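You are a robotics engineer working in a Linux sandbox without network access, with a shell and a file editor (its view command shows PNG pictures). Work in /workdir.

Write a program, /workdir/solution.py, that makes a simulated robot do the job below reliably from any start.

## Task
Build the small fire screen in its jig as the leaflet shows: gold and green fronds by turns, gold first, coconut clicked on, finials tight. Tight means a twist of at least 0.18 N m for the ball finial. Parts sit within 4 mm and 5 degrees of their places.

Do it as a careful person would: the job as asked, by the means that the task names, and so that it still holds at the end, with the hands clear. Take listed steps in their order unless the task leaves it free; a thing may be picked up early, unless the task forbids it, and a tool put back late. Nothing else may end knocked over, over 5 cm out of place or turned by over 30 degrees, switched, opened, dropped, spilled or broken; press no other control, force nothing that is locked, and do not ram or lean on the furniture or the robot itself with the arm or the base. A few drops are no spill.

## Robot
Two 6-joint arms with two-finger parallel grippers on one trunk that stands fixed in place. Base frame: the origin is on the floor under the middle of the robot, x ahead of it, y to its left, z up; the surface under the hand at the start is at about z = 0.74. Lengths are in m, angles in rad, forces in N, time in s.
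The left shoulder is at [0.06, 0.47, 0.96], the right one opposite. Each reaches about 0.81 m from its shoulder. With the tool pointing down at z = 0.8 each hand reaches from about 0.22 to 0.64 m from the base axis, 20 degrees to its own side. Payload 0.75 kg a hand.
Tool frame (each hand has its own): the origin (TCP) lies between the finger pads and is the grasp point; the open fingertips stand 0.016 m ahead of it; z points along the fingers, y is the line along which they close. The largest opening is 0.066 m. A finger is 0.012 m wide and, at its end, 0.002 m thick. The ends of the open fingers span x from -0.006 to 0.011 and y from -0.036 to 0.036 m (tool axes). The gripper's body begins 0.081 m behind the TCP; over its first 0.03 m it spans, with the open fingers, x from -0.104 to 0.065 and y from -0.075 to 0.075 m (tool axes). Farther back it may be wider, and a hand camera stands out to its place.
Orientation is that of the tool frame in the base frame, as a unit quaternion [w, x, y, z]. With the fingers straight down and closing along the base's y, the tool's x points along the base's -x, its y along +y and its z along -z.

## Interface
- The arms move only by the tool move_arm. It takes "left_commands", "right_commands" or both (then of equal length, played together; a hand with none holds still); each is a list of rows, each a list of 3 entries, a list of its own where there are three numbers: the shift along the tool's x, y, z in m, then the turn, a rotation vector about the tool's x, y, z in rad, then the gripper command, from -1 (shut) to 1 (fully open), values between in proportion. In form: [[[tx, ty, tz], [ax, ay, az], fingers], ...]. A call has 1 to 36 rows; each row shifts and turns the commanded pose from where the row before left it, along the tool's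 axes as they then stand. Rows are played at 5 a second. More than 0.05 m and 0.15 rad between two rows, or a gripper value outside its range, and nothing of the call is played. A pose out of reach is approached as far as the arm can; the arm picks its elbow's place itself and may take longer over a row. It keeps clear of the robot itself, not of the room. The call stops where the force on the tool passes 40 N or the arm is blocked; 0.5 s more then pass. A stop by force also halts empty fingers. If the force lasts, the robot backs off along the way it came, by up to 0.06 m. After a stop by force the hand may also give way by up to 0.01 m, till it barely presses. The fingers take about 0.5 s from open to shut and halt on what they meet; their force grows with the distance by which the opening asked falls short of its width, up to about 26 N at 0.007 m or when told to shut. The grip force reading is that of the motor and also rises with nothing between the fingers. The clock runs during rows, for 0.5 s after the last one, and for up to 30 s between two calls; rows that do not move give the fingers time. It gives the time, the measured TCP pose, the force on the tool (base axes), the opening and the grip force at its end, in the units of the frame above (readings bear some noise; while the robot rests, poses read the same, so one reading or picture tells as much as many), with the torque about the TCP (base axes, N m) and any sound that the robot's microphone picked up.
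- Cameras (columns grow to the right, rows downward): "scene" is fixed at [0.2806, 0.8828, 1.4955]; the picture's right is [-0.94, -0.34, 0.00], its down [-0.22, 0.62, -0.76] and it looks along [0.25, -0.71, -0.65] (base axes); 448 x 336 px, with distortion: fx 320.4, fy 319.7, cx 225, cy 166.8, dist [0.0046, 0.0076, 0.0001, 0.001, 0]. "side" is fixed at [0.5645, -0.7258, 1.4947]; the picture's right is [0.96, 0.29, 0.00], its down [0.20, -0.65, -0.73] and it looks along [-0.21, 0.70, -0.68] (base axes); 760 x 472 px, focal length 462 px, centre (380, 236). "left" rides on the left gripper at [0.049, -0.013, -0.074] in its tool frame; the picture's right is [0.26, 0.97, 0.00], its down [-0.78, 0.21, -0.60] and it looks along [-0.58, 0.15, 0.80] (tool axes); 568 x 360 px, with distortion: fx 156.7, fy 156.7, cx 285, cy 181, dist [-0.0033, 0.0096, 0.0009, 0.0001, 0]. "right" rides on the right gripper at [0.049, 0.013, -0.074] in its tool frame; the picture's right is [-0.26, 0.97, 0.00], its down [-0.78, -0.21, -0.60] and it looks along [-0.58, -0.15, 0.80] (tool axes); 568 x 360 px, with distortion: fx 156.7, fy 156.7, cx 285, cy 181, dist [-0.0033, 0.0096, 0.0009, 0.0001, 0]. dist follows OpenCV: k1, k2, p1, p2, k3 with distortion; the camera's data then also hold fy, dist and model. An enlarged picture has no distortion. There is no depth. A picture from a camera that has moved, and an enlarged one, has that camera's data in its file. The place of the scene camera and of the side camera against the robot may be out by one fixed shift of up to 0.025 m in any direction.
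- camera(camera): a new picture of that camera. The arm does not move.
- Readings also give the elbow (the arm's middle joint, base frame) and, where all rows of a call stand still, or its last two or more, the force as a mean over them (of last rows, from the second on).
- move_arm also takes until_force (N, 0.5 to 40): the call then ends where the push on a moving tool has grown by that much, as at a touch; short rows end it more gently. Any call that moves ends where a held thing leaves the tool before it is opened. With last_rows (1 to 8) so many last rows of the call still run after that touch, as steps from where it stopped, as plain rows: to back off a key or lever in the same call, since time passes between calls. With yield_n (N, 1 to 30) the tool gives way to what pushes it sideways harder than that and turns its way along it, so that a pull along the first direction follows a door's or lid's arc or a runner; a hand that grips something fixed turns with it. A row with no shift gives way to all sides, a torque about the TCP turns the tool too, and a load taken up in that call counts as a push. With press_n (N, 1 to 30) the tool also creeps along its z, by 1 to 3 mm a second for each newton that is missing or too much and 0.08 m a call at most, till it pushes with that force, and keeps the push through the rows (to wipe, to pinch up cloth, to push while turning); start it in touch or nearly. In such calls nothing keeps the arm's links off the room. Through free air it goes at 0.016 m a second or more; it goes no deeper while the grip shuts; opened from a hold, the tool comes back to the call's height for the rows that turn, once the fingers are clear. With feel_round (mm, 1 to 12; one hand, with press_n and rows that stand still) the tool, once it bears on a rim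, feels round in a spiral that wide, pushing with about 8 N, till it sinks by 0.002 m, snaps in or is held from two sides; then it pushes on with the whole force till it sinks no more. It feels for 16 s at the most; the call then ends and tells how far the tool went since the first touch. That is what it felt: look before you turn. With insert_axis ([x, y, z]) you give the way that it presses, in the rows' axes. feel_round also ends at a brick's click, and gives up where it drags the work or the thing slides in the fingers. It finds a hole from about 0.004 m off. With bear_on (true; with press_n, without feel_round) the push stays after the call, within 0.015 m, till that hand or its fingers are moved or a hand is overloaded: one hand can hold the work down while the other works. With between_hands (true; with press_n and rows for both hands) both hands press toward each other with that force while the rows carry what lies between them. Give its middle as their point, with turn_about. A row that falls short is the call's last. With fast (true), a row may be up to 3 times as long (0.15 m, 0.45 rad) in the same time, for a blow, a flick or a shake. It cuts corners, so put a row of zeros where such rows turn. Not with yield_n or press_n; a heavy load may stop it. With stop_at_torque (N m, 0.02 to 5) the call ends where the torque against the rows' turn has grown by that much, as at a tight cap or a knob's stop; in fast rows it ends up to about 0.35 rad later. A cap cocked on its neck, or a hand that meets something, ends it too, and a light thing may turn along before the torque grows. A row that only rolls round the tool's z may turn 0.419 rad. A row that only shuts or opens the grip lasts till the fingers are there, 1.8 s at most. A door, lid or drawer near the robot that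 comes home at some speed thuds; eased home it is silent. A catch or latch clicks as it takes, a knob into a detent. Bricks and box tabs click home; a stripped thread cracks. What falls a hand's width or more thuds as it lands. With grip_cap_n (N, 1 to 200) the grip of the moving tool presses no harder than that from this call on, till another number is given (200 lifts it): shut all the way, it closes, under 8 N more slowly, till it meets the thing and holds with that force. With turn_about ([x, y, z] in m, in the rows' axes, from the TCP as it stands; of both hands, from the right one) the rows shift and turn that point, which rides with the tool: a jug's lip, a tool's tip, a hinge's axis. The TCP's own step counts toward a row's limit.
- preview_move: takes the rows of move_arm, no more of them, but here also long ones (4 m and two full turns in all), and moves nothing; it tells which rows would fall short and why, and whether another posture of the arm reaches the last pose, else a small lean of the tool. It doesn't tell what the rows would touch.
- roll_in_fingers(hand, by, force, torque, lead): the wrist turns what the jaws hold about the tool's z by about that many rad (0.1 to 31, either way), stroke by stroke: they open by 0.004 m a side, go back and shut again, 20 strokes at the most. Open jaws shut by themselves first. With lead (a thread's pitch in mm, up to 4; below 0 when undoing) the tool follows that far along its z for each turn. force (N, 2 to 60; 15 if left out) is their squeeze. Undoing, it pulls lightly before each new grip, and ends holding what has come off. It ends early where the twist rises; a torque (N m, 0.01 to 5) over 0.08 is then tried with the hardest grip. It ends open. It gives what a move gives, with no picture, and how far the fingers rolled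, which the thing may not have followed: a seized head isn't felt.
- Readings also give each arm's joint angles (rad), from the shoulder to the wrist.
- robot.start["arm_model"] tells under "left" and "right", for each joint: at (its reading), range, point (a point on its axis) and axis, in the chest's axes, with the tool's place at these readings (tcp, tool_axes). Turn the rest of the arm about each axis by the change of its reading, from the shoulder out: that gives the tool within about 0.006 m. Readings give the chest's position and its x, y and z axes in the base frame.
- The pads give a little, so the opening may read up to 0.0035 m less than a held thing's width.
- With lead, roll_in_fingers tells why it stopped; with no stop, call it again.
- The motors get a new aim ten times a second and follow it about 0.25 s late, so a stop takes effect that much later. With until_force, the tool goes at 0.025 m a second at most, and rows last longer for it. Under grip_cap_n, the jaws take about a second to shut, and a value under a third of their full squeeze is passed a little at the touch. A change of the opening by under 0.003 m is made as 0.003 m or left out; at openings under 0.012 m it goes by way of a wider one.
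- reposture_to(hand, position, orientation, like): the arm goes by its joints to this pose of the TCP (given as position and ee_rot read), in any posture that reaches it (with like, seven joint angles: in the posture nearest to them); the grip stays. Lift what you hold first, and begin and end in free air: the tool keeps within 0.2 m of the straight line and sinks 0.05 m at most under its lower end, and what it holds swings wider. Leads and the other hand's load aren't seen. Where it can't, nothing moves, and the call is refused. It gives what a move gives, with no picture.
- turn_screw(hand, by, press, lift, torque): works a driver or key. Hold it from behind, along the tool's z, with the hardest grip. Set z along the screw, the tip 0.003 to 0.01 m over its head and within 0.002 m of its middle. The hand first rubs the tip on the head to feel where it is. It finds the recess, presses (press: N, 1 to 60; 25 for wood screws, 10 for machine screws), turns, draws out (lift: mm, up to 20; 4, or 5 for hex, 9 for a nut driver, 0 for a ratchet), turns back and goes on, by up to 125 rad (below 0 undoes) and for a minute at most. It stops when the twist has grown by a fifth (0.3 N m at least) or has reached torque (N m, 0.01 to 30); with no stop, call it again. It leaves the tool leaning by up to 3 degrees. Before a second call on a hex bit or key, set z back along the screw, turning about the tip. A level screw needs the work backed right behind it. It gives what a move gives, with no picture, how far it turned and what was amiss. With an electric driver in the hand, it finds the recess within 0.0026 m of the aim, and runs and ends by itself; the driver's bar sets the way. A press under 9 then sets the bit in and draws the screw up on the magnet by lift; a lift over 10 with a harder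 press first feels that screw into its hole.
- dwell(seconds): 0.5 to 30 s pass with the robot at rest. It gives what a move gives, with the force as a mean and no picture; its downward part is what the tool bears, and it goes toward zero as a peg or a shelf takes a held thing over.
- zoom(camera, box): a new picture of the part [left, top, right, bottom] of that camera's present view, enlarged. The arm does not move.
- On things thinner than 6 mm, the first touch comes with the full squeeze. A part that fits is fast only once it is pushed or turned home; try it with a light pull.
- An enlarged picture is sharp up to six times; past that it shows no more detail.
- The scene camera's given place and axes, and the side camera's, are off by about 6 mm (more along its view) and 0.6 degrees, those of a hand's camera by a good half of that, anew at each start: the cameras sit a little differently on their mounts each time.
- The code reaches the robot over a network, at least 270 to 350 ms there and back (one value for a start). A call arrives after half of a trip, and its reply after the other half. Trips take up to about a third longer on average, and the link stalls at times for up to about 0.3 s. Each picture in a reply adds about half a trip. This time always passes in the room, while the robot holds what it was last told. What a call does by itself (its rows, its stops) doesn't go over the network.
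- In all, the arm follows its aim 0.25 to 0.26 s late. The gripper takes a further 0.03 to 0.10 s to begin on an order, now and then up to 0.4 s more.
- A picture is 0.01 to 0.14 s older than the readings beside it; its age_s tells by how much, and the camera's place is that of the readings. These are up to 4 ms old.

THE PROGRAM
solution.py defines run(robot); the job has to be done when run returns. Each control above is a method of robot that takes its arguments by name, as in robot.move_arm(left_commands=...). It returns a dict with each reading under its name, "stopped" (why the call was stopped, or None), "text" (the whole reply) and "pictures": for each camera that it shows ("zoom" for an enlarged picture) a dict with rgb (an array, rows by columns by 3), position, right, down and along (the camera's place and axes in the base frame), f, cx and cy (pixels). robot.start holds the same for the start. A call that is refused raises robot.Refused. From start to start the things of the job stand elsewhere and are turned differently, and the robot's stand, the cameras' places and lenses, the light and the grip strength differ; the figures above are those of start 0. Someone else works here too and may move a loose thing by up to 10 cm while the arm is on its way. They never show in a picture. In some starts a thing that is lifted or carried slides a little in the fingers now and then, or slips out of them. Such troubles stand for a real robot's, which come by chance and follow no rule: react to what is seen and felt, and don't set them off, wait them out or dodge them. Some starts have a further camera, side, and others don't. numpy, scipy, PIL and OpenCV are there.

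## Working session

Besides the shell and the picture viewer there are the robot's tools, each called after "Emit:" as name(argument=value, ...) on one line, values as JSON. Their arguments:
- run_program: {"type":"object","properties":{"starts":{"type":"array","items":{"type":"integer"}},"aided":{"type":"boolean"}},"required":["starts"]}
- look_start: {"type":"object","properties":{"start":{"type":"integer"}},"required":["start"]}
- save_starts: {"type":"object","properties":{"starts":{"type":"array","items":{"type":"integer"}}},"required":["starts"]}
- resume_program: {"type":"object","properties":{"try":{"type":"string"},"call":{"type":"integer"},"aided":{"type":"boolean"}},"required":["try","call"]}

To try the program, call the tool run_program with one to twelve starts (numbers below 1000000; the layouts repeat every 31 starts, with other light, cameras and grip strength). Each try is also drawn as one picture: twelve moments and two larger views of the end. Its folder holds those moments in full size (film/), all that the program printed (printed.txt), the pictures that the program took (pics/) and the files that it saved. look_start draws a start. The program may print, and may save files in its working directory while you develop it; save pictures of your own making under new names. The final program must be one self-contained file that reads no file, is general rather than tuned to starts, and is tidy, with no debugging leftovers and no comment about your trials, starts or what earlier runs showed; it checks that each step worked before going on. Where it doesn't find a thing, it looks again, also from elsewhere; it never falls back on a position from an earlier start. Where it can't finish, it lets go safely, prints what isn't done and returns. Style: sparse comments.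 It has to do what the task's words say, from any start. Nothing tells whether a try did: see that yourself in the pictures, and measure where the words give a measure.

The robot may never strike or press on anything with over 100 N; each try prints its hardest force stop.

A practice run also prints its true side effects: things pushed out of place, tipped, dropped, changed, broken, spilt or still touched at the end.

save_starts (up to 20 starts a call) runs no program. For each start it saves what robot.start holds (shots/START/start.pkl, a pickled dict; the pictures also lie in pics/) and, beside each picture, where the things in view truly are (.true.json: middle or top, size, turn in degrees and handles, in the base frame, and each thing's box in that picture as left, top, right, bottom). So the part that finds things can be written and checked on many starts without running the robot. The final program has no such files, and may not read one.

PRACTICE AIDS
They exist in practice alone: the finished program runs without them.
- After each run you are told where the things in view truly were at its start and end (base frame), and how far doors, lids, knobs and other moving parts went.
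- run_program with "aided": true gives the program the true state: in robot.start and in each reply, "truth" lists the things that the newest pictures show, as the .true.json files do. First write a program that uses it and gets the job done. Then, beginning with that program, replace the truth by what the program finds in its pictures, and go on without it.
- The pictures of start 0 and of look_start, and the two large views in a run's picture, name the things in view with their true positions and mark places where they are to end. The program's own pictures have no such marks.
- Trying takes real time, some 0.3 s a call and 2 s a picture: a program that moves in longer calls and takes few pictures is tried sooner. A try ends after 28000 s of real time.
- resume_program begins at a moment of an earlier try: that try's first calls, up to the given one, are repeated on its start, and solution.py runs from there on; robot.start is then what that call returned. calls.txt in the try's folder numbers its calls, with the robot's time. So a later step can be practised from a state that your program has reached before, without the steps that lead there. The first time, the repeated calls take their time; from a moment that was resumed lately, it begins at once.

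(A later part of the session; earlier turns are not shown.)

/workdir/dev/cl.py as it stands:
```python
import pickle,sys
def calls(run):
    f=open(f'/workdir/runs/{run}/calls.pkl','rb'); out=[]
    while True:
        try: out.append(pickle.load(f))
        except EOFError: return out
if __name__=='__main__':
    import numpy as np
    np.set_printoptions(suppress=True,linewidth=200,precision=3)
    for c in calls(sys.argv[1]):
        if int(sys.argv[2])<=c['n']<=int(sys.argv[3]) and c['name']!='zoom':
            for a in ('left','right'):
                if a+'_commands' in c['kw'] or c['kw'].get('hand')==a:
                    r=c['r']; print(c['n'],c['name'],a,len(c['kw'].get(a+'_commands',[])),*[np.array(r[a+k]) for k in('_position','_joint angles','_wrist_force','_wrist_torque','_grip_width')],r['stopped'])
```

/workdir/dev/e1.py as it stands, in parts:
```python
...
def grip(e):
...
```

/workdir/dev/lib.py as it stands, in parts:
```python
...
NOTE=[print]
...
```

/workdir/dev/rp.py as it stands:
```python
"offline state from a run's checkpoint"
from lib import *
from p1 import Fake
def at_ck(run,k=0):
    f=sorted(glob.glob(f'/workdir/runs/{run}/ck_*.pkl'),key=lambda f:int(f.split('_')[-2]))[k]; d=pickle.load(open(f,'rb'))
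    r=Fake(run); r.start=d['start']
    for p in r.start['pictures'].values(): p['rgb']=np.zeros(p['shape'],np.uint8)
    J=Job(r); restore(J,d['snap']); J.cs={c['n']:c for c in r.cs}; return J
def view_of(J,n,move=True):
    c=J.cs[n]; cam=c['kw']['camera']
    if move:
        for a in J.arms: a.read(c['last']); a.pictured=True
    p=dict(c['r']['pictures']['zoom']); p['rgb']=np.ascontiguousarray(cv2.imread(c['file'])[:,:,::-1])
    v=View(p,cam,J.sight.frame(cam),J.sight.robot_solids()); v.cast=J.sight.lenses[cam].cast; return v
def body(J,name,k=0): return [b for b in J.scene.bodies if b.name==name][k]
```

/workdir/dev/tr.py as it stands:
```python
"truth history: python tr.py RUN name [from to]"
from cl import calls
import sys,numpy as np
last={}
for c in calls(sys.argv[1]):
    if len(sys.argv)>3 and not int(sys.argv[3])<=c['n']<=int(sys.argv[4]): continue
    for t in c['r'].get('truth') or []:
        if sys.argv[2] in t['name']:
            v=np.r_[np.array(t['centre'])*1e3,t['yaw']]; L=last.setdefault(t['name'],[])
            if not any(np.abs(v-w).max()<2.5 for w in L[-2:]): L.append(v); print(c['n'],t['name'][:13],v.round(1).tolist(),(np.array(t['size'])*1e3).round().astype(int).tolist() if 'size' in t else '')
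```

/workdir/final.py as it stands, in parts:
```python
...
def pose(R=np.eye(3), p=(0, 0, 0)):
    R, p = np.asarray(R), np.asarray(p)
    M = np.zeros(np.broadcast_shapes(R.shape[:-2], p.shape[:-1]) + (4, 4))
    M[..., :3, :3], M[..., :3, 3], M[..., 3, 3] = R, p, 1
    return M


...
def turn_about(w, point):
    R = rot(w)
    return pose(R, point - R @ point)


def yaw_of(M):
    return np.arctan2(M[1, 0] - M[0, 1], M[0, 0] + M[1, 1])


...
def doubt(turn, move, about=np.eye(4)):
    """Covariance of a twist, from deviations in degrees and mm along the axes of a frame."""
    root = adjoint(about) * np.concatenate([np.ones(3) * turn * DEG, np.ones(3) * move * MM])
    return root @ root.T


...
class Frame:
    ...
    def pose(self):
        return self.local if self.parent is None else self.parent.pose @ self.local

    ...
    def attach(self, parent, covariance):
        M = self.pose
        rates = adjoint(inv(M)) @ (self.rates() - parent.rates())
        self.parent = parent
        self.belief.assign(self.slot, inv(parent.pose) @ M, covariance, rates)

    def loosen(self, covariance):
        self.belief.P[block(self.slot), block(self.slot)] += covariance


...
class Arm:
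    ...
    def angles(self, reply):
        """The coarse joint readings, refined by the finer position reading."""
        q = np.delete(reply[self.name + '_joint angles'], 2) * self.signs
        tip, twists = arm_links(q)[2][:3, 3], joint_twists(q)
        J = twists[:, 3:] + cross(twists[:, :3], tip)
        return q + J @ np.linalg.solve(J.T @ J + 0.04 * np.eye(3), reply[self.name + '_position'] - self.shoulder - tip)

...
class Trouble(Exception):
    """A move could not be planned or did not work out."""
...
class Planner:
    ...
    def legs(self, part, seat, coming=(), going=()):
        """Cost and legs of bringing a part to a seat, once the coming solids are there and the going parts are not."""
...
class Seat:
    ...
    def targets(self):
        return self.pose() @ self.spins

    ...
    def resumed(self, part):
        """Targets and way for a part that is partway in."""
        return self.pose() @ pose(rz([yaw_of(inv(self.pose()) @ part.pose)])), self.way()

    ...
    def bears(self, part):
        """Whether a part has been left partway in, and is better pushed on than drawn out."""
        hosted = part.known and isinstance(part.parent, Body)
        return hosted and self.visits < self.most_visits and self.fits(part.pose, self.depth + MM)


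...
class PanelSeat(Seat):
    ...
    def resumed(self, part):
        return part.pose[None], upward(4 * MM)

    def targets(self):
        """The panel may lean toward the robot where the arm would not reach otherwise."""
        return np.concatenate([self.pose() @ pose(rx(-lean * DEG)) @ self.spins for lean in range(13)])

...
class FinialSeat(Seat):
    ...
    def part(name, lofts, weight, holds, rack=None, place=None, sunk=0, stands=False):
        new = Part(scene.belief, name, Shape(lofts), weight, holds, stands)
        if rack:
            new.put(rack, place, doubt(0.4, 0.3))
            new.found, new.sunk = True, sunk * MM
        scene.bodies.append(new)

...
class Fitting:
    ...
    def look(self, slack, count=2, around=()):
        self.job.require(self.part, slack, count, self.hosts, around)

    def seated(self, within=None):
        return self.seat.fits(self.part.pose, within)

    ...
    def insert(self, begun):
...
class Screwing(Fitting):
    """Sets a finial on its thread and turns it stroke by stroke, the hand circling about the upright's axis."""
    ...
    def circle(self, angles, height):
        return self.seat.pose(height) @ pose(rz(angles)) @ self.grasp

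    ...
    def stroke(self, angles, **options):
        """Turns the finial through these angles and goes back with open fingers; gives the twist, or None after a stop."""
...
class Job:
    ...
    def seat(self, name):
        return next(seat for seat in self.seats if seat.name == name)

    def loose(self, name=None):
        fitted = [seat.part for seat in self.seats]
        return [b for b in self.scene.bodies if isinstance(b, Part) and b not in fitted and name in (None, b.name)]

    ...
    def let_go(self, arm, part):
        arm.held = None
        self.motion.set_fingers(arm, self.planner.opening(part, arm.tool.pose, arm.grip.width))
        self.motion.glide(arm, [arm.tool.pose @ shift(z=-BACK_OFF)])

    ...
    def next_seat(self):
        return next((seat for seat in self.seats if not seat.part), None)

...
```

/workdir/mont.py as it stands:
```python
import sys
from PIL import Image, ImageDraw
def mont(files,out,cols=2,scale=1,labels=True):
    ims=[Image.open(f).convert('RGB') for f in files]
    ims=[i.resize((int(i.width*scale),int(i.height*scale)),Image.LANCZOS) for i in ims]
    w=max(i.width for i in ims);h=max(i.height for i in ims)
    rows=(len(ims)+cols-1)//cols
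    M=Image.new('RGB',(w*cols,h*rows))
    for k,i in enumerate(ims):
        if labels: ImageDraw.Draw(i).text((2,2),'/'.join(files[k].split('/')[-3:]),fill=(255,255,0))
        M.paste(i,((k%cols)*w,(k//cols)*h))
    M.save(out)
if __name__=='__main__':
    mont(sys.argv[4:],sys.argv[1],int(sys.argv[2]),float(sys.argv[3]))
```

```bash
cd /workdir && awk '/===== drooping gold/{f=1} f' runs/019_start177/log.txt | cut -c1-200 | head -100; cd dev; python cl.py 019_start177 0 0 | head -3
```

```text
[250 444s c95] ===== drooping gold frond call 250 MB 409 447
[250 444s c97] plan drooping green frond [4.07] ['fit right at [0, 0, 7] tilt 37>36 lee 0.50 0.45 q4 0.7 0.8']
[251 451s c97] travel left 2 16 [-0.8  0.1  0.2]mm [ 0.2 -0.7  0.1]deg [-0.17 -0.97  2.33 -0.47  1.13  0.61]
[252 456s c97] travel right 2 17 [-2.2 -0.1  1.5]mm [-0.1 -0.1  0.1]deg [ 0.33  0.59  1.37  0.63  0.77 -1.16]
[254 456s c97] look drooping green frond ['right', 'scene'] [ 0.9 -0.3  0.3]mm [-1.   0.   0.5]deg drooping :0.91/1531 green rac:0.88/1725 f:0.99/332 f:1.00/152
[255 460s c97]   glide 0.0 [-0.2  0.7  0.3]mm [-0.1  0.1 -0. ]deg [-4.3 -1.9  0.6] [0.02 0.08 0.06] 
[256 462s c97] grip drooping green frond 20.1 20.8
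[257 465s c97]   glide 2 [0.9 0.7 1.1]mm [ 0.3 -0.3 -0.2]deg [ 1.9  0.4 -2.7] [0.04 0.   0.01] 
[259 465s c98] look drooping green frond ['right', 'left'] [ 0.3 -0.2  0.7]mm [ 0.6 -0.4 -0.5]deg drooping :0.74/1408 green rac:0.89/1275 f:0.83/256 f:0.91/220
[261 471s c98] STOP move_arm stopped in row 4 (right hand): the held thing left the tool; the commanded pose is now the measured one
[261 471s c98] TROUBLE a move was stopped: the drooping green frond slipped out
[261 471s c98] --  call 261 MB 409 447
[262 475s c98] travel right 2 17 [-1.4 -2.8  2.3]mm [ 0.   0.1 -0.2]deg [ 0.08 -0.99  2.33  0.49  1.19 -0.79]
[265 475s c98] look drooping green frond ['side', 'scene', 'right'] [0.1 1.3 3.8]mm [ 3.3 -3.2 -1.2]deg drooping :0.10/1952 green rac:0.88/2974
[266 475s c98] look drooping green frond ['side', 'scene', 'right', 'left'] [-1.   0.7  4.3]mm [-0.3  5.1  0.3]deg drooping :0.08/2285 green rac:0.88/3512
[266 475s c98] look drooping green frond ['side', 'scene', 'right', 'left'] [ 5.3 10.  -2.3]mm [ 10.4 -16.9 -23.6]deg drooping :0.10/1606 green rac:0.87/3608
[273 475s c99] find drooping green frond [array([   0.79, 1896.1 ]), array([   0.39, 1911.29]), array([   0.41, 1848.09]), array([   0.24, 1759.91]), array([   0.4 , 1723.63]), array([   0.19, 1657.  
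[273 475s c108] plan drooping green frond [inf inf] []
[273 475s c108] TROUBLE no grip brings the drooping green frond to its place
[274 498s c108] --  call 274 MB 410 447
[274 498s c117] plan drooping green frond [  inf 52.11] ['hand over right at [0, 0, 4] tilt 11>15 lee 0.04 0.48 q4 1.1 1.3', 'keep left at [-11, -50, -43] tilt 79>86 lee 0.54 0.78 q4 1.5 1.4']
[275 516s c117] travel right 3 32 [-1.9  0.6  3.4]mm [0.3 0.1 0.3]deg [ 0.41  0.86  1.    0.19  1.21 -3.01]
[277 516s c117] look drooping green frond ['right', 'scene'] [ 0.3 -0.  -0. ]mm [-0.9 -0.1 -0.2]deg drooping :0.75/1781 green rac:0.90/2287 foot rack:1.00/104 f:0.93/240 f:0.96/104
[278 520s c117]   glide 0.0 [ 0.5 -0.5  4.2]mm [ 0.3 -0.3 -0. ]deg [-3.3 -2.1  1.6] [0.01 0.09 0.02] 
[279 521s c117]   glide 0.0 [ 0.5 -0.1  3.8]mm [ 0.2 -0.1 -0.3]deg [-4.1 -2.3  1.5] [ 0.07 -0.04 -0.02] 
[280 523s c117]   glide 0.0 [ 0.9 -0.2  3. ]mm [ 0.1 -0.3 -0.1]deg [-3.5 -2.1  2.9] [ 0.05  0.18 -0.02] 
[281 524s c117]   glide 0.0 [1.4 0.  2.3]mm [ 0.1 -0.3 -0. ]deg [-2.6 -1.5  2.9] [ 0.13  0.02 -0.02] 
[282 526s c117]   glide 0.0 [ 2.7 -1.1  3. ]mm [ 0.6 -0.4 -0.9]deg [ 1.2 -0.9  5.7] [ 0.11  0.22 -0.16] 
[283 528s c117] grip drooping green frond 7.3 18.7
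[284 530s c117]   glide 0 [-1.4  0.6 -3.5]mm [-0.1  0.4  0.7]deg [ 1.7  1.  -2.9] [ 0.02 -0.09  0.  ] 
[286 530s c118] look drooping green frond ['right', 'scene'] [-0.3  5.4  1.4]mm [ 0.4 10.7 -4.4]deg drooping :0.14/1576 green rac:0.09/2010 foot rack:1.00/92 f:0.90/272 f:0.85/240
[288 530s c118] look drooping green frond ['right', 'scene', 'side', 'left'] [-0.1  4.3  0.6]mm [ 4.2  8.1 -0.8]deg drooping :0.09/2411 green rac:0.11/3050 foot rack:0.89/417 f:0.88/268 f:0.92/296
[288 530s c118] look drooping green frond ['right', 'scene', 'side', 'left'] [ 0.9 -2.2  1.9]mm [ 2. -4. 36.]deg drooping :0.80/1949 green rac:0.09/3048 foot rack:0.90/410 f:0.91/256 f:0.93/332
[289 537s c118] STOP move_arm stopped in row 7 (right hand): the held thing left the tool; the commanded pose is now the measured one
[289 537s c118] TROUBLE a move was stopped: the drooping green frond slipped out
[289 537s c118] --  call 289 MB 410 447
[290 543s c118] travel right 2 24 [ 2.   1.6 -5. ]mm [-0.7  1.1  0. ]deg [ 0.14 -0.96  2.34  0.45  1.16 -0.74]
[290 543s c118] review green rack
[297 543s c119] find green rack [array([   0.89, 7969.62])] [(2.2, [459, -163, 740]), (-inf, [460, -164, 739])]
[298 551s c119] --  call 298 MB 410 447
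[305 551s c120] find drooping green frond [array([   0.79, 1717.5 ]), array([   0.49, 1709.25]), array([   0.48, 1653.96]), array([   0.18, 1485.01]), array([   0.43, 1781.98]), array([   0.8 , 1707.8
[305 551s c133] plan drooping green frond [inf inf] []
[305 551s c133] TROUBLE no grip brings the drooping green frond to its place
[306 575s c133] --  call 306 MB 410 447
[306 575s c142] plan drooping green frond [37.74] ['hand over right at [-11, -50, -43] tilt 25>49 lee 0.36 0.54 q4 0.8 0.9', 'fit left at [0, 0, 7] tilt 55>91 lee 0.80 0.51 q4 1.0 1.0']
[307 590s c142] travel right 2 19 [-1.9 -2.1 -6.1]mm [-0.6  0.6  0.5]deg [ 0.39  0.75  1.33  0.44  0.8  -1.08]
[309 590s c143] look drooping green frond ['right', 'scene'] [0.2 0.3 0.1]mm [ 0.4 -0.8  1.1]deg drooping :0.72/1323 green rac:0.86/1985 foot rack:1.00/224 f:0.93/384 f:0.92/260
[310 594s c143]   glide 0.0 [ 6.6 -5.   5.2]mm [ 0.8 -0.3 -1.4]deg [-5.2 -4.  10.3] [0.03 0.24 0.07] 
[311 596s c143]   glide 0.0 [ 6.6 -4.8  5.1]mm [ 0.7 -0.3 -1.6]deg [-0.3 -1.9 13.2] [ 0.13  0.13 -0.05] 
[312 597s c143]   glide 0.0 [ 6.3 -4.6  5.2]mm [ 0.6 -0.4 -1.2]deg [ 2.7  0.1 12.8] [0.09 0.28 0.  ] 
[313 599s c143]   glide 0.0 [ 7.3 -2.7 10.9]mm [ 1.  -0.9 -1. ]deg [-2.3 -3.9 17.8] [0.05 0.31 0.02] 
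[314 601s c143] grip drooping green frond 0.0 24.9
[316 605s c143]   glide 0.0 [-3.9  1.  -8.6]mm [-0.5  0.9  0.4]deg [ 5.3  2.4 -2.9] [-0.01 -0.07 -0.04] 
[316 605s c143] TROUBLE the fingers missed the drooping green frond
[316 605s c143] --  call 316 MB 410 447
[316 605s c158] plan drooping green frond [  inf 57.27] ['hand over right at [-10, -42, -21] tilt 10>51 lee 0.29 0.62 q4 1.1 1.1', 'keep left at [0, 0, 7] tilt 56>69 lee 0.54 0.45 q4 0.8 0.6']
[317 625s c158] travel right 2 5 [-4.   0.3 -7.2]mm [-0.5  0.4  0.5]deg [ 0.45  0.85  1.06  0.15  1.15 -0.89]
[319 625s c158] look drooping green frond ['right', 'scene'] [-4.3  6.4 -1.3]mm [ 1.7  0.5 -5.8]deg drooping :0.62/1306 green rac:0.92/1905 foot rack:1.00/240 f:0.92/509 f:0.98/380
[320 625s c158] look drooping green frond ['right', 'scene', 'left'] [-5.8  6.5 -0.7]mm [ 1.   0.3 -6.9]deg drooping :0.72/1533 green rac:0.94/2885 foot rack:0.95/882 f:0.90/589 f:0.97/420
[321 630s c158]   glide 0.0 [ 6.9  0.5 11.8]mm [ 1.  -1.  -0.9]deg [ 0.3 -1.7 13.9] [-0.09  0.97  0.05] 
[322 632s c158]   glide 0.0 [-2.2  0.7 -6. ]mm [-0.3  0.4  0.4]deg [ 5.6  1.9 -2.1] [ 0.05 -0.08  0.02] 
[322 632s c158] TROUBLE the hand is blocked at the drooping green frond
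[322 632s c158] --  call 322 MB 410 447
[322 632s c173] plan drooping green frond [inf inf] []
[322 632s c173] TROUBLE no grip brings the drooping green frond to its place
[322 632s c173] --  call 322 MB 410 447
[322 632s c188] plan drooping green frond [inf inf] []
[322 632s c188] TROUBLE no grip brings the drooping green frond to its place
[322 632s c188] --  call 322 MB 410 447
[322 632s c204] plan drooping green frond [inf inf] []
[322 632s c204] TROUBLE no grip brings the drooping green frond to its place
[322 632s c204] --  call 322 MB 410 447
[322 632s c220] plan drooping green frond [inf inf] []
[322 632s c220] TROUBLE no grip brings the drooping green frond to its place
[322 632s c220] --  call 322 MB 410 447
[322 632s c235] plan drooping green frond [inf inf] []
[322 632s c235] TROUBLE no grip brings the drooping green frond to its place
[322 632s c235] --  call 322 MB 410 447
[322 632s c249] plan drooping green frond [inf inf] []
[322 632s c249] TROUBLE no grip brings the drooping green frond to its place
[322 632s c249] --  call 322 MB 410 447
[322 632s c265] plan drooping green frond [inf inf] []
[322 632s c265] TROUBLE no grip brings the drooping green frond to its place
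[322 632s c265] --  call 322 MB 410 447
[322 632s c281] plan drooping green frond [inf inf] []
[322 632s c281] TROUBLE no grip brings the drooping green frond to its place
[322 632s c281] --  call 322 MB 410 447
[322 632s c297] plan drooping green frond [inf inf] []
[322 632s c297] TROUBLE no grip brings the drooping green frond to its place
[322 632s c297] --  call 322 MB 410 447
[322 632s c313] plan drooping green frond [inf inf] []
[322 632s c313] TROUBLE no grip brings the drooping green frond to its place
[322 632s c313] --  call 322 MB 410 447
[322 632s c329] plan drooping green frond [inf inf] []
[322 632s c329] TROUBLE no grip brings the drooping green frond to its place
[322 632s c329] --  call 322 MB 410 447
[322 632s c329] TROUBLE giving up on the drooping green frond
[323 667s c329] travel right 2 19 [ 0.8 -0.4 -1. ]mm [-0.1  0.5  0.4]deg [ 0.1  -0.97  2.33  0.49  1.18 -0.79]
[323 667s c329] END ['drooping green frond']
```

```bash
cd /workdir && python - <<'E'
import sys; sys.path.insert(0,'/workdir/dev'); from ed import sub
sub('k_fitting','SNUG, TIGHT = 0.12, 0.2  # N m','SNUG, TIGHT, STOP = 0.09, 0.15, 0.15  # N m beyond the twist of a free thread',
("    def tighten(self):","FITTINGS = "),
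'''    def look_at_thread(self):
        """A finial that has caught its thread is in line with the upright, which rocks along with it."""
        upright, M = self.hosts[0], self.part.local
        self.part.put(upright, pose(rz(yaw_of(M)), M[2, 3] * EZ), doubt(0, (0, 0, 1.5)))
        upright.loosen(doubt((0.6, 0.6, 0), 0))
        self.look((0.5, 0.4))

    def tighten(self):
        """Long strokes run the finial down. A stop makes the wrist spring back, so short strokes without one end the work."""
        idle, hard, short, before = [0.09], [], 0, np.inf
        self.stroke(self.angles[self.angles <= 0], stop_at_torque=STOP)
        for k in range(int(45 * np.pi / max(np.ptp(self.angles), 1))):
            if k % 6 == 0:
                self.look_at_thread()
                if not self.seated(self.seat.depth + 2 * MM):
                    break
                if before - self.height < 0.55 * MM * min(np.ptp(self.angles), 1.4) and not hard:
                    self.press = min(self.press + 7, 15)  # so that the upright no longer turns along
                before = self.height
            long = self.angles[:14] if self.height < 2.5 * MM else self.angles
            twist = self.stroke(self.angles[:7]) if short else self.stroke(long, stop_at_torque=STOP)
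            excess = np.inf if twist is None else twist - np.median(idle)
            if excess < SNUG:
                idle, short = idle + [twist], max(short - 1, 0)
                continue
            if short and twist and self.height < 4.5 * MM:
                hard, self.press = hard + [excess], Screwing.press
            if np.sum(np.greater(hard, TIGHT)) > 2 or len(hard) > 8:
                return True
            short = 2
        return False

    def finish(self):
        self.grasp = self.spin @ inv(self.part.local)
        self.angles = self.arc(self.circle(0, 0))
        tight = self.tighten()
        with suppress(Trouble):
            self.job.let_go(self.arm, self.part)
        self.look_at_thread()
        if not (tight and self.seated(4.5 * MM)):
            raise Trouble('the finial is not screwed down tight')


''',
"            raise Trouble('the top rail does not sit on the panel')\n","            raise Trouble('the top rail does not sit on the panel')\n        self.part.attach(self.job.scene.jig, 0)\n")
sub('h_kit',"    most_visits, strictness = np.inf, (0.6, 0.6, 1)\n\n    def way(self):\n        strokes = [turn_about(a * DEG * EZ, self.pose()[:3, 3]) for a in (18, 36, 18, 0, -18, -36)]\n        return np.concatenate([super().way(), strokes])",
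"    most_visits, strictness = np.inf, (0.4, 0.4, 1)\n\n    def way(self, daring):\n        half = np.interp(daring, (0, 3 * MM), (36, 12)) * DEG\n        strokes = [turn_about(share * half * EZ, self.pose()[:3, 3]) for share in (0.5, 1, 0.5, 0, -0.5, -1)]\n        return np.concatenate([super().way(daring), strokes])",
"    def way(self):\n        \"\"\"All moves","    def way(self, daring):\n        \"\"\"All moves",
"    def resumed(self, part):\n        \"\"\"Targets","    def resumed(self, part, daring):\n        \"\"\"Targets",
"part.pose)])), self.way()","part.pose)])), self.way(daring)",
"    def resumed(self, part):\n        return part.pose[None]","    def resumed(self, part, daring):\n        return part.pose[None]",
"at(z=227.5), 18, 8)","at(z=227.5), 54, 8)")
sub('g_plan',"seat.resumed(part) if seat.bears(part) else (seat.targets(), seat.way())","seat.resumed(part, self.daring) if seat.bears(part) else (seat.targets(), seat.way(self.daring))")
E
cd dev; cat >> rp.py <<'E'
def at_call(run,n):
    fs=sorted(glob.glob(f'/workdir/runs/{run}/ck_*.pkl'),key=lambda f:int(f.split('_')[-2]))
    return at_ck(run,max(i for i,f in enumerate(fs) if int(f.split('_')[-2])<=n))
E
cat > t.py <<'E'
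from rp import *
NOTE[0]=print
for run,n in (('019_start183',946),):
  J=at_call(run,n); seat=J.next_seat(); part=J.loose('finial')[0]; P=J.planner
  for d in range(4):
    P.daring=d*MM; c,legs=P.legs(part,seat)
    if legs and legs[-1].kind=='fit':
        l=legs[-1]; arm=l.arm; arm.held=part; S=Screwing(J,seat,l); arm.held=None; print(np.round(S.arc(l.target@l.grip.pose)/DEG),l.q_to.round(2))
E
python t.py | cut -c1-220
```

```text
plan finial [3.28] ['fit right at [0, 0, 28] tilt 64>57 lee 0.40 0.34 q4 1.1 0.5']
[ 30.  24.  18.  12.   6.   0.  -6. -12. -18. -24. -30. -36.] [ 0.65  0.53  1.07  0.15  0.54 -0.09]
plan finial [2.39] ['fit right at [0, 0, 28] tilt 64>57 lee 0.40 0.35 q4 1.1 0.5']
[ 36.  30.  24.  18.  12.   6.   0.  -6. -12. -18. -24. -30.] [ 0.69  0.53  1.07 -0.13  0.55  0.23]
plan finial [1.85] ['fit right at [0, 0, 28] tilt 64>57 lee 0.40 0.35 q4 1.1 0.5']
[ 36.  30.  24.  18.  12.   6.   0.  -6. -12. -18. -24. -30.] [ 0.69  0.53  1.07 -0.13  0.55  0.23]
plan finial [1.6] ['fit right at [0, 0, 28] tilt 64>57 lee 0.40 0.35 q4 1.1 0.5']
[ 36.  30.  24.  18.  12.   6.   0.  -6. -12. -18. -24. -30.] [ 0.69  0.53  1.07 -0.13  0.55  0.23]
```

```bash
cd /workdir && rm -f v/*; python mont.py v/a.png 1 0.9 runs/019_start177/look_0277* runs/019_start177/look_0286* runs/019_start177/look_0309* runs/019_start177/look_0319*; cd dev; python tr.py 019_start177 "drooping green"
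```

```text
(no output)
```

View /workdir/v/a.png

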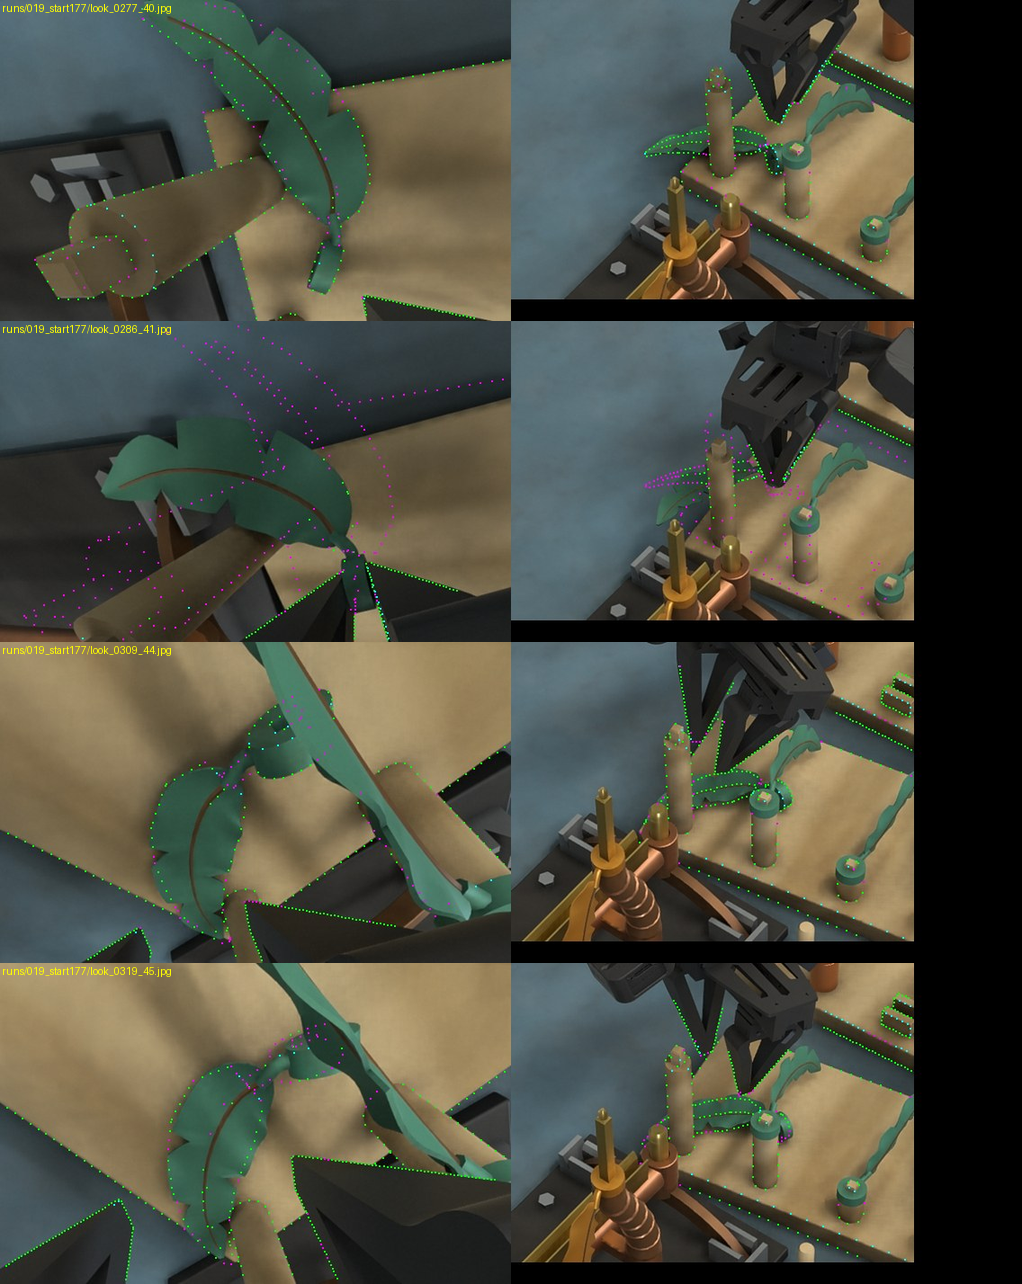

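```bash
cd /workdir && awk '/===== arching green/{f=1} f' runs/019_start180/log.txt | cut -c1-210 | head -60; cd dev; cat sl.py | head -20; for p in 016 017 018 019; do for f in ../runs/${p}_*/log.txt; do echo -n "$(basename $(dirname $f)) $(grep -ac '=====.*frond' $f) "; grep -a "TROUBLE.*slipped" $f | sed 's/.*stopped: the//; s/slipped out/;/' | tr '\n' ' '; echo; done; done | awk 'NF>2'
```

```text
[383 712s c123] ===== arching green frond call 383 MB 432 470
[383 712s c129] plan rising gold frond [inf inf] []
[383 712s c129] TROUBLE no grip brings the rising gold frond to its place
[383 712s c129] --  call 383 MB 432 470
[383 712s c134] plan rising gold frond [inf inf] []
[383 712s c134] TROUBLE no grip brings the rising gold frond to its place
[383 712s c134] --  call 383 MB 432 470
[383 712s c140] plan rising gold frond [inf inf] []
[383 712s c140] TROUBLE no grip brings the rising gold frond to its place
[383 712s c140] --  call 383 MB 432 470
[383 712s c144] plan rising gold frond [47.64] ['hand over left at [-12, 76, 28] tilt 31>81 lee 0.04 0.40 q4 0.7 1.5', 'fit right at [0, 0, 7] tilt 55>85 lee 0.53 0.06 q4 0.7 1.1']
[385 752s c144] travel left 3 37 [0.3 0.1 2.2]mm [-0.2 -0.2 -0.3]deg [-0.32  0.98  0.95  0.02  0.66  0.26]
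[387 752s c144] look rising gold frond ['left', 'side'] [ 1.4 -2.8  0.6]mm [-0.4  0.6 -0.5]deg rising go:0.88/1850 easel:0.99/1184 jig:0.94/1996 f:0.84/280 f:0.81/344
[388 756s c144]   glide 0.0 [-0.1  0.8  1.3]mm [ 0.2 -0.3 -0.1]deg [-6.   2.5  1.4] [-0.03 -0.12  0.01] 
[389 757s c144]   glide 0.0 [ 2.6 -0.1  6.4]mm [ 0.1 -0.4 -0.2]deg [-10.6   3.3   7.5] [ 0.01  0.03 -0.11] 
[390 759s c144] grip rising gold frond 24.8 24.3
[391 762s c144]   glide 0 [-0.5 -0.  -0. ]mm [ 0.1  0.  -0.3]deg [ 2.3 -0.3 -1.8] [-0.06 -0.09 -0.01] 
[393 762s c144] look rising gold frond ['left', 'side'] [-3.7 -4.4 -5.2]mm [-2.3 -3.8  3.6]deg rising go:0.87/1585 easel:0.92/1084 jig:0.95/894 f:0.77/500 f:0.94/376
[394 769s c145] STOP move_arm stopped in row 13 (left hand): the held thing left the tool; the commanded pose is now the measured one
[394 769s c145] TROUBLE a move was stopped: the rising gold frond slipped out
[394 769s c145] --  call 394 MB 432 470
[395 772s c145] travel left 2 14 [-0.   2.3  1.7]mm [-0.5 -0.5  0.4]deg [-0.11 -0.98  2.33 -0.47  1.17  0.72]
[402 772s c145] find rising gold frond [array([   0.87, 1838.33])] [(1.5, [752, 287, 749]), (1.5, [719, 194, 753]), (1.4, [731, 192, 749]), (1.4, [725, 202, 751]), (1.3, [746, 285, 751]), (1.0, [724, 167, 748])
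[402 772s c150] plan rising gold frond [inf inf] []
[402 772s c150] TROUBLE no grip brings the rising gold frond to its place
[403 791s c150] --  call 403 MB 433 470
[403 791s c156] plan rising gold frond [inf inf] []
[403 791s c156] TROUBLE no grip brings the rising gold frond to its place
[403 791s c156] --  call 403 MB 433 470
[403 791s c160] plan rising gold frond [inf inf] []
[403 791s c160] TROUBLE no grip brings the rising gold frond to its place
[403 791s c160] --  call 403 MB 433 470
[403 791s c165] plan rising gold frond [inf inf] []
[403 791s c165] TROUBLE no grip brings the rising gold frond to its place
[403 791s c165] --  call 403 MB 433 470
[403 791s c170] plan rising gold frond [inf inf] []
[403 791s c170] TROUBLE no grip brings the rising gold frond to its place
[403 791s c170] --  call 403 MB 433 470
[403 791s c174] plan rising gold frond [inf inf] []
[403 791s c174] TROUBLE no grip brings the rising gold frond to its place
[403 791s c174] --  call 403 MB 433 470
[403 791s c179] plan rising gold frond [inf inf] []
[403 791s c179] TROUBLE no grip brings the rising gold frond to its place
[403 791s c179] --  call 403 MB 433 470
[403 791s c184] plan rising gold frond [inf inf] []
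[403 791s c184] TROUBLE no grip brings the rising gold frond to its place
[403 791s c184] --  call 403 MB 433 470
[403 791s c189] plan rising gold frond [inf inf] []
[403 791s c189] TROUBLE no grip brings the rising gold frond to its place
[403 791s c189] --  call 403 MB 433 470
[403 791s c194] plan rising gold frond [inf inf] []
[403 791s c194] TROUBLE no grip brings the rising gold frond to its place
[403 791s c194] --  call 403 MB 433 470
[403 791s c198] plan rising gold frond [inf inf] []
[403 791s c198] TROUBLE no grip brings the rising gold frond to its place
[403 791s c198] --  call 403 MB 433 470
[403 791s c203] plan rising gold frond [inf inf] []
[403 791s c203] TROUBLE no grip brings the rising gold frond to its place
[403 791s c203] --  call 403 MB 433 470
[403 791s c208] plan rising gold frond [inf inf] []
import sys,re,glob,os
from cl import calls
import numpy as np
for f in sorted(glob.glob(f'/workdir/runs/{sys.argv[1]}_start*/log.txt')):
    run=f.split('/')[-2]; L=open(f).read().split('\n'); grips=[(int(re.match(r'\[(\d+) (\d+)',l)[1]),int(re.match(r'\[(\d+) (\d+)',l)[2]),l.split('grip ')[1].rsplit(' ',2)[0]) for l in L if re.search(r'\] grip ',l)]
    ev=[(int(m[1]),int(m[2])) for l in L if 'STOP' in l and 'left the tool' in l for m in [re.match(r'\[(\d+) (\d+)',l)]]
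    ev+=[(int(m[1]),int(m[2])) for l in L if 'slipped out' in l and 'TROUBLE' in l for m in [re.match(r'\[(\d+) (\d+)',l)] if int(m[1]) not in [e[0] for e in ev]]
    out=[]
    if ev:
        C={c['n']:c for c in calls(run)}
        for n,t in sorted(ev):
            g=[g for g in grips if g[0]<=n]
            if not g or n not in C: continue
            g=g[-1]; h=[k for k in C[g[0]]['kw'] if 'commands' in k][0].split('_')[0]
            p0,p1=(np.array(C[k]['r'][h+'_position']) for k in(g[0],n))
            out.append(f"{g[2][:12]}@{n} +{t-g[1]}s d{np.linalg.norm(p1-p0)*1e3:.0f} x{p1[0]:.2f} z{p1[2]:.2f};")
    print(run[:3],run[9:],len(grips),*out)
016_start46 4  rising gold frond ; 
016_start48 5  arching gold frond ; 
016_start54 7  upright green frond ; 
016_start55 8  rising gold frond ;  coconut ;  coconut ;  coconut ; 
016_start57 4  rising gold frond ; 
016_start58 8  trunk ;  trunk ; 
016_start59 6  rising gold frond ;  rising green frond ;  upright gold frond ;  upright gold frond ; 
016_start60 8  trunk ;  rising green frond ;  rising green frond ;  coconut ;  plain rail ; 
016_start61 6  rising green frond ;  upright gold frond ;  upright gold frond ; 
016_start63 5  rising green frond ; 
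016_start72 5  rising green frond ; 
017_start103 8  plain rail ; 
017_start118 4  rising gold frond ;  upright ; 
017_start95 8  plain rail ; 
017_start97 8  socketed rail ; 
018_start131 8  trunk ; 
018_start152 8  coconut ; 
019_start177 1  drooping green frond ;  drooping green frond ; 
019_start180 4  rising gold frond ; 
019_start183 8  trunk ; 
```

```bash
cd /workdir && ls runs/019_start180/look_0[34]* | tail -12; ls runs/019_start180/film
```

```text
runs/019_start180/look_0320_47.jpg
runs/019_start180/look_0325_48.jpg
runs/019_start180/look_0333_49.jpg
runs/019_start180/look_0338_50.jpg
runs/019_start180/look_0347_51.jpg
runs/019_start180/look_0356_52.jpg
runs/019_start180/look_0365_53.jpg
runs/019_start180/look_0368_54.jpg
runs/019_start180/look_0378_55.jpg
runs/019_start180/look_0382_56.jpg
runs/019_start180/look_0387_57.jpg
runs/019_start180/look_0393_58.jpg
00_0s.png
01_25s.png
02_59s.png
03_100s.png
04_139s.png
05_176s.png
06_255s.png
07_329s.png
08_411s.png
09_513s.png
10_708s.png
11_792s.png
```

```bash
cd /workdir && rm -f v/*; python mont.py v/a.png 1 0.9 runs/019_start180/look_0387* runs/019_start180/look_0393* runs/019_start180/film/10*; cd dev; python sl.py '01[789]'
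```

```text
017 101 31
017 102 25
017 103 28 plain rail@951 +6s d38 x0.61 z0.82;
017 106 26
017 107 41
017 114 2
017 116 26
017 118 18 rising gold @378 +2s d18 x0.71 z0.78; upright@408 +13s d195 x0.37 z0.91;
017 121 29
017 94 38
017 95 26 plain rail@890 +123s d197 x0.52 z1.09;
017 97 34 socketed rai@135 +3s d49 x0.46 z0.84;
018 124 23
018 125 12
018 126 31 plain rail@708 +118s d328 x0.54 z1.02; plain rail@756 +70s d109 x0.53 z1.02;
018 127 25
018 129 43 plain rail@916 +67s d95 x0.53 z1.02; plain rail@1247 +80s d93 x0.53 z1.02; plain rail@1505 +70s d95 x0.53 z1.02; finial@1919 +21s d18 x0.53 z1.08; finial@1948 +50s d20 x0.53 z1.08;
018 130 27 finial@1061 +793s d558 x0.53 z1.08; finial@1076 +23s d13 x0.53 z1.09; finial@1095 +21s d15 x0.53 z1.08; finial@1111 +24s d10 x0.53 z1.08;
018 131 20 trunk@92 +15s d524 x0.43 z0.80;
018 134 28 finial@830 +401s d559 x0.58 z1.09; finial@846 +22s d15 x0.58 z1.09;
018 135 29 finial@838 +353s d536 x0.53 z1.09; finial@854 +24s d15 x0.53 z1.08; finial@869 +16s d14 x0.53 z1.08;
018 139 24
018 145 17
018 152 29 coconut@558 +8s d65 x0.36 z0.83;
019 176 34 finial@1063 +21s d63 x0.55 z1.12;
019 177 10 drooping gre@261 +9s d96 x0.61 z0.96; drooping gre@289 +9s d136 x0.47 z0.87;
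019 178 1
019 179 26
019 180 14 rising gold @394 +10s d306 x0.61 z1.05;
019 181 30
019 182 27
019 183 49 trunk@89 +3s d32 x0.59 z0.80;
019 184 0
019 185 28
019 186 0
019 187 31
```

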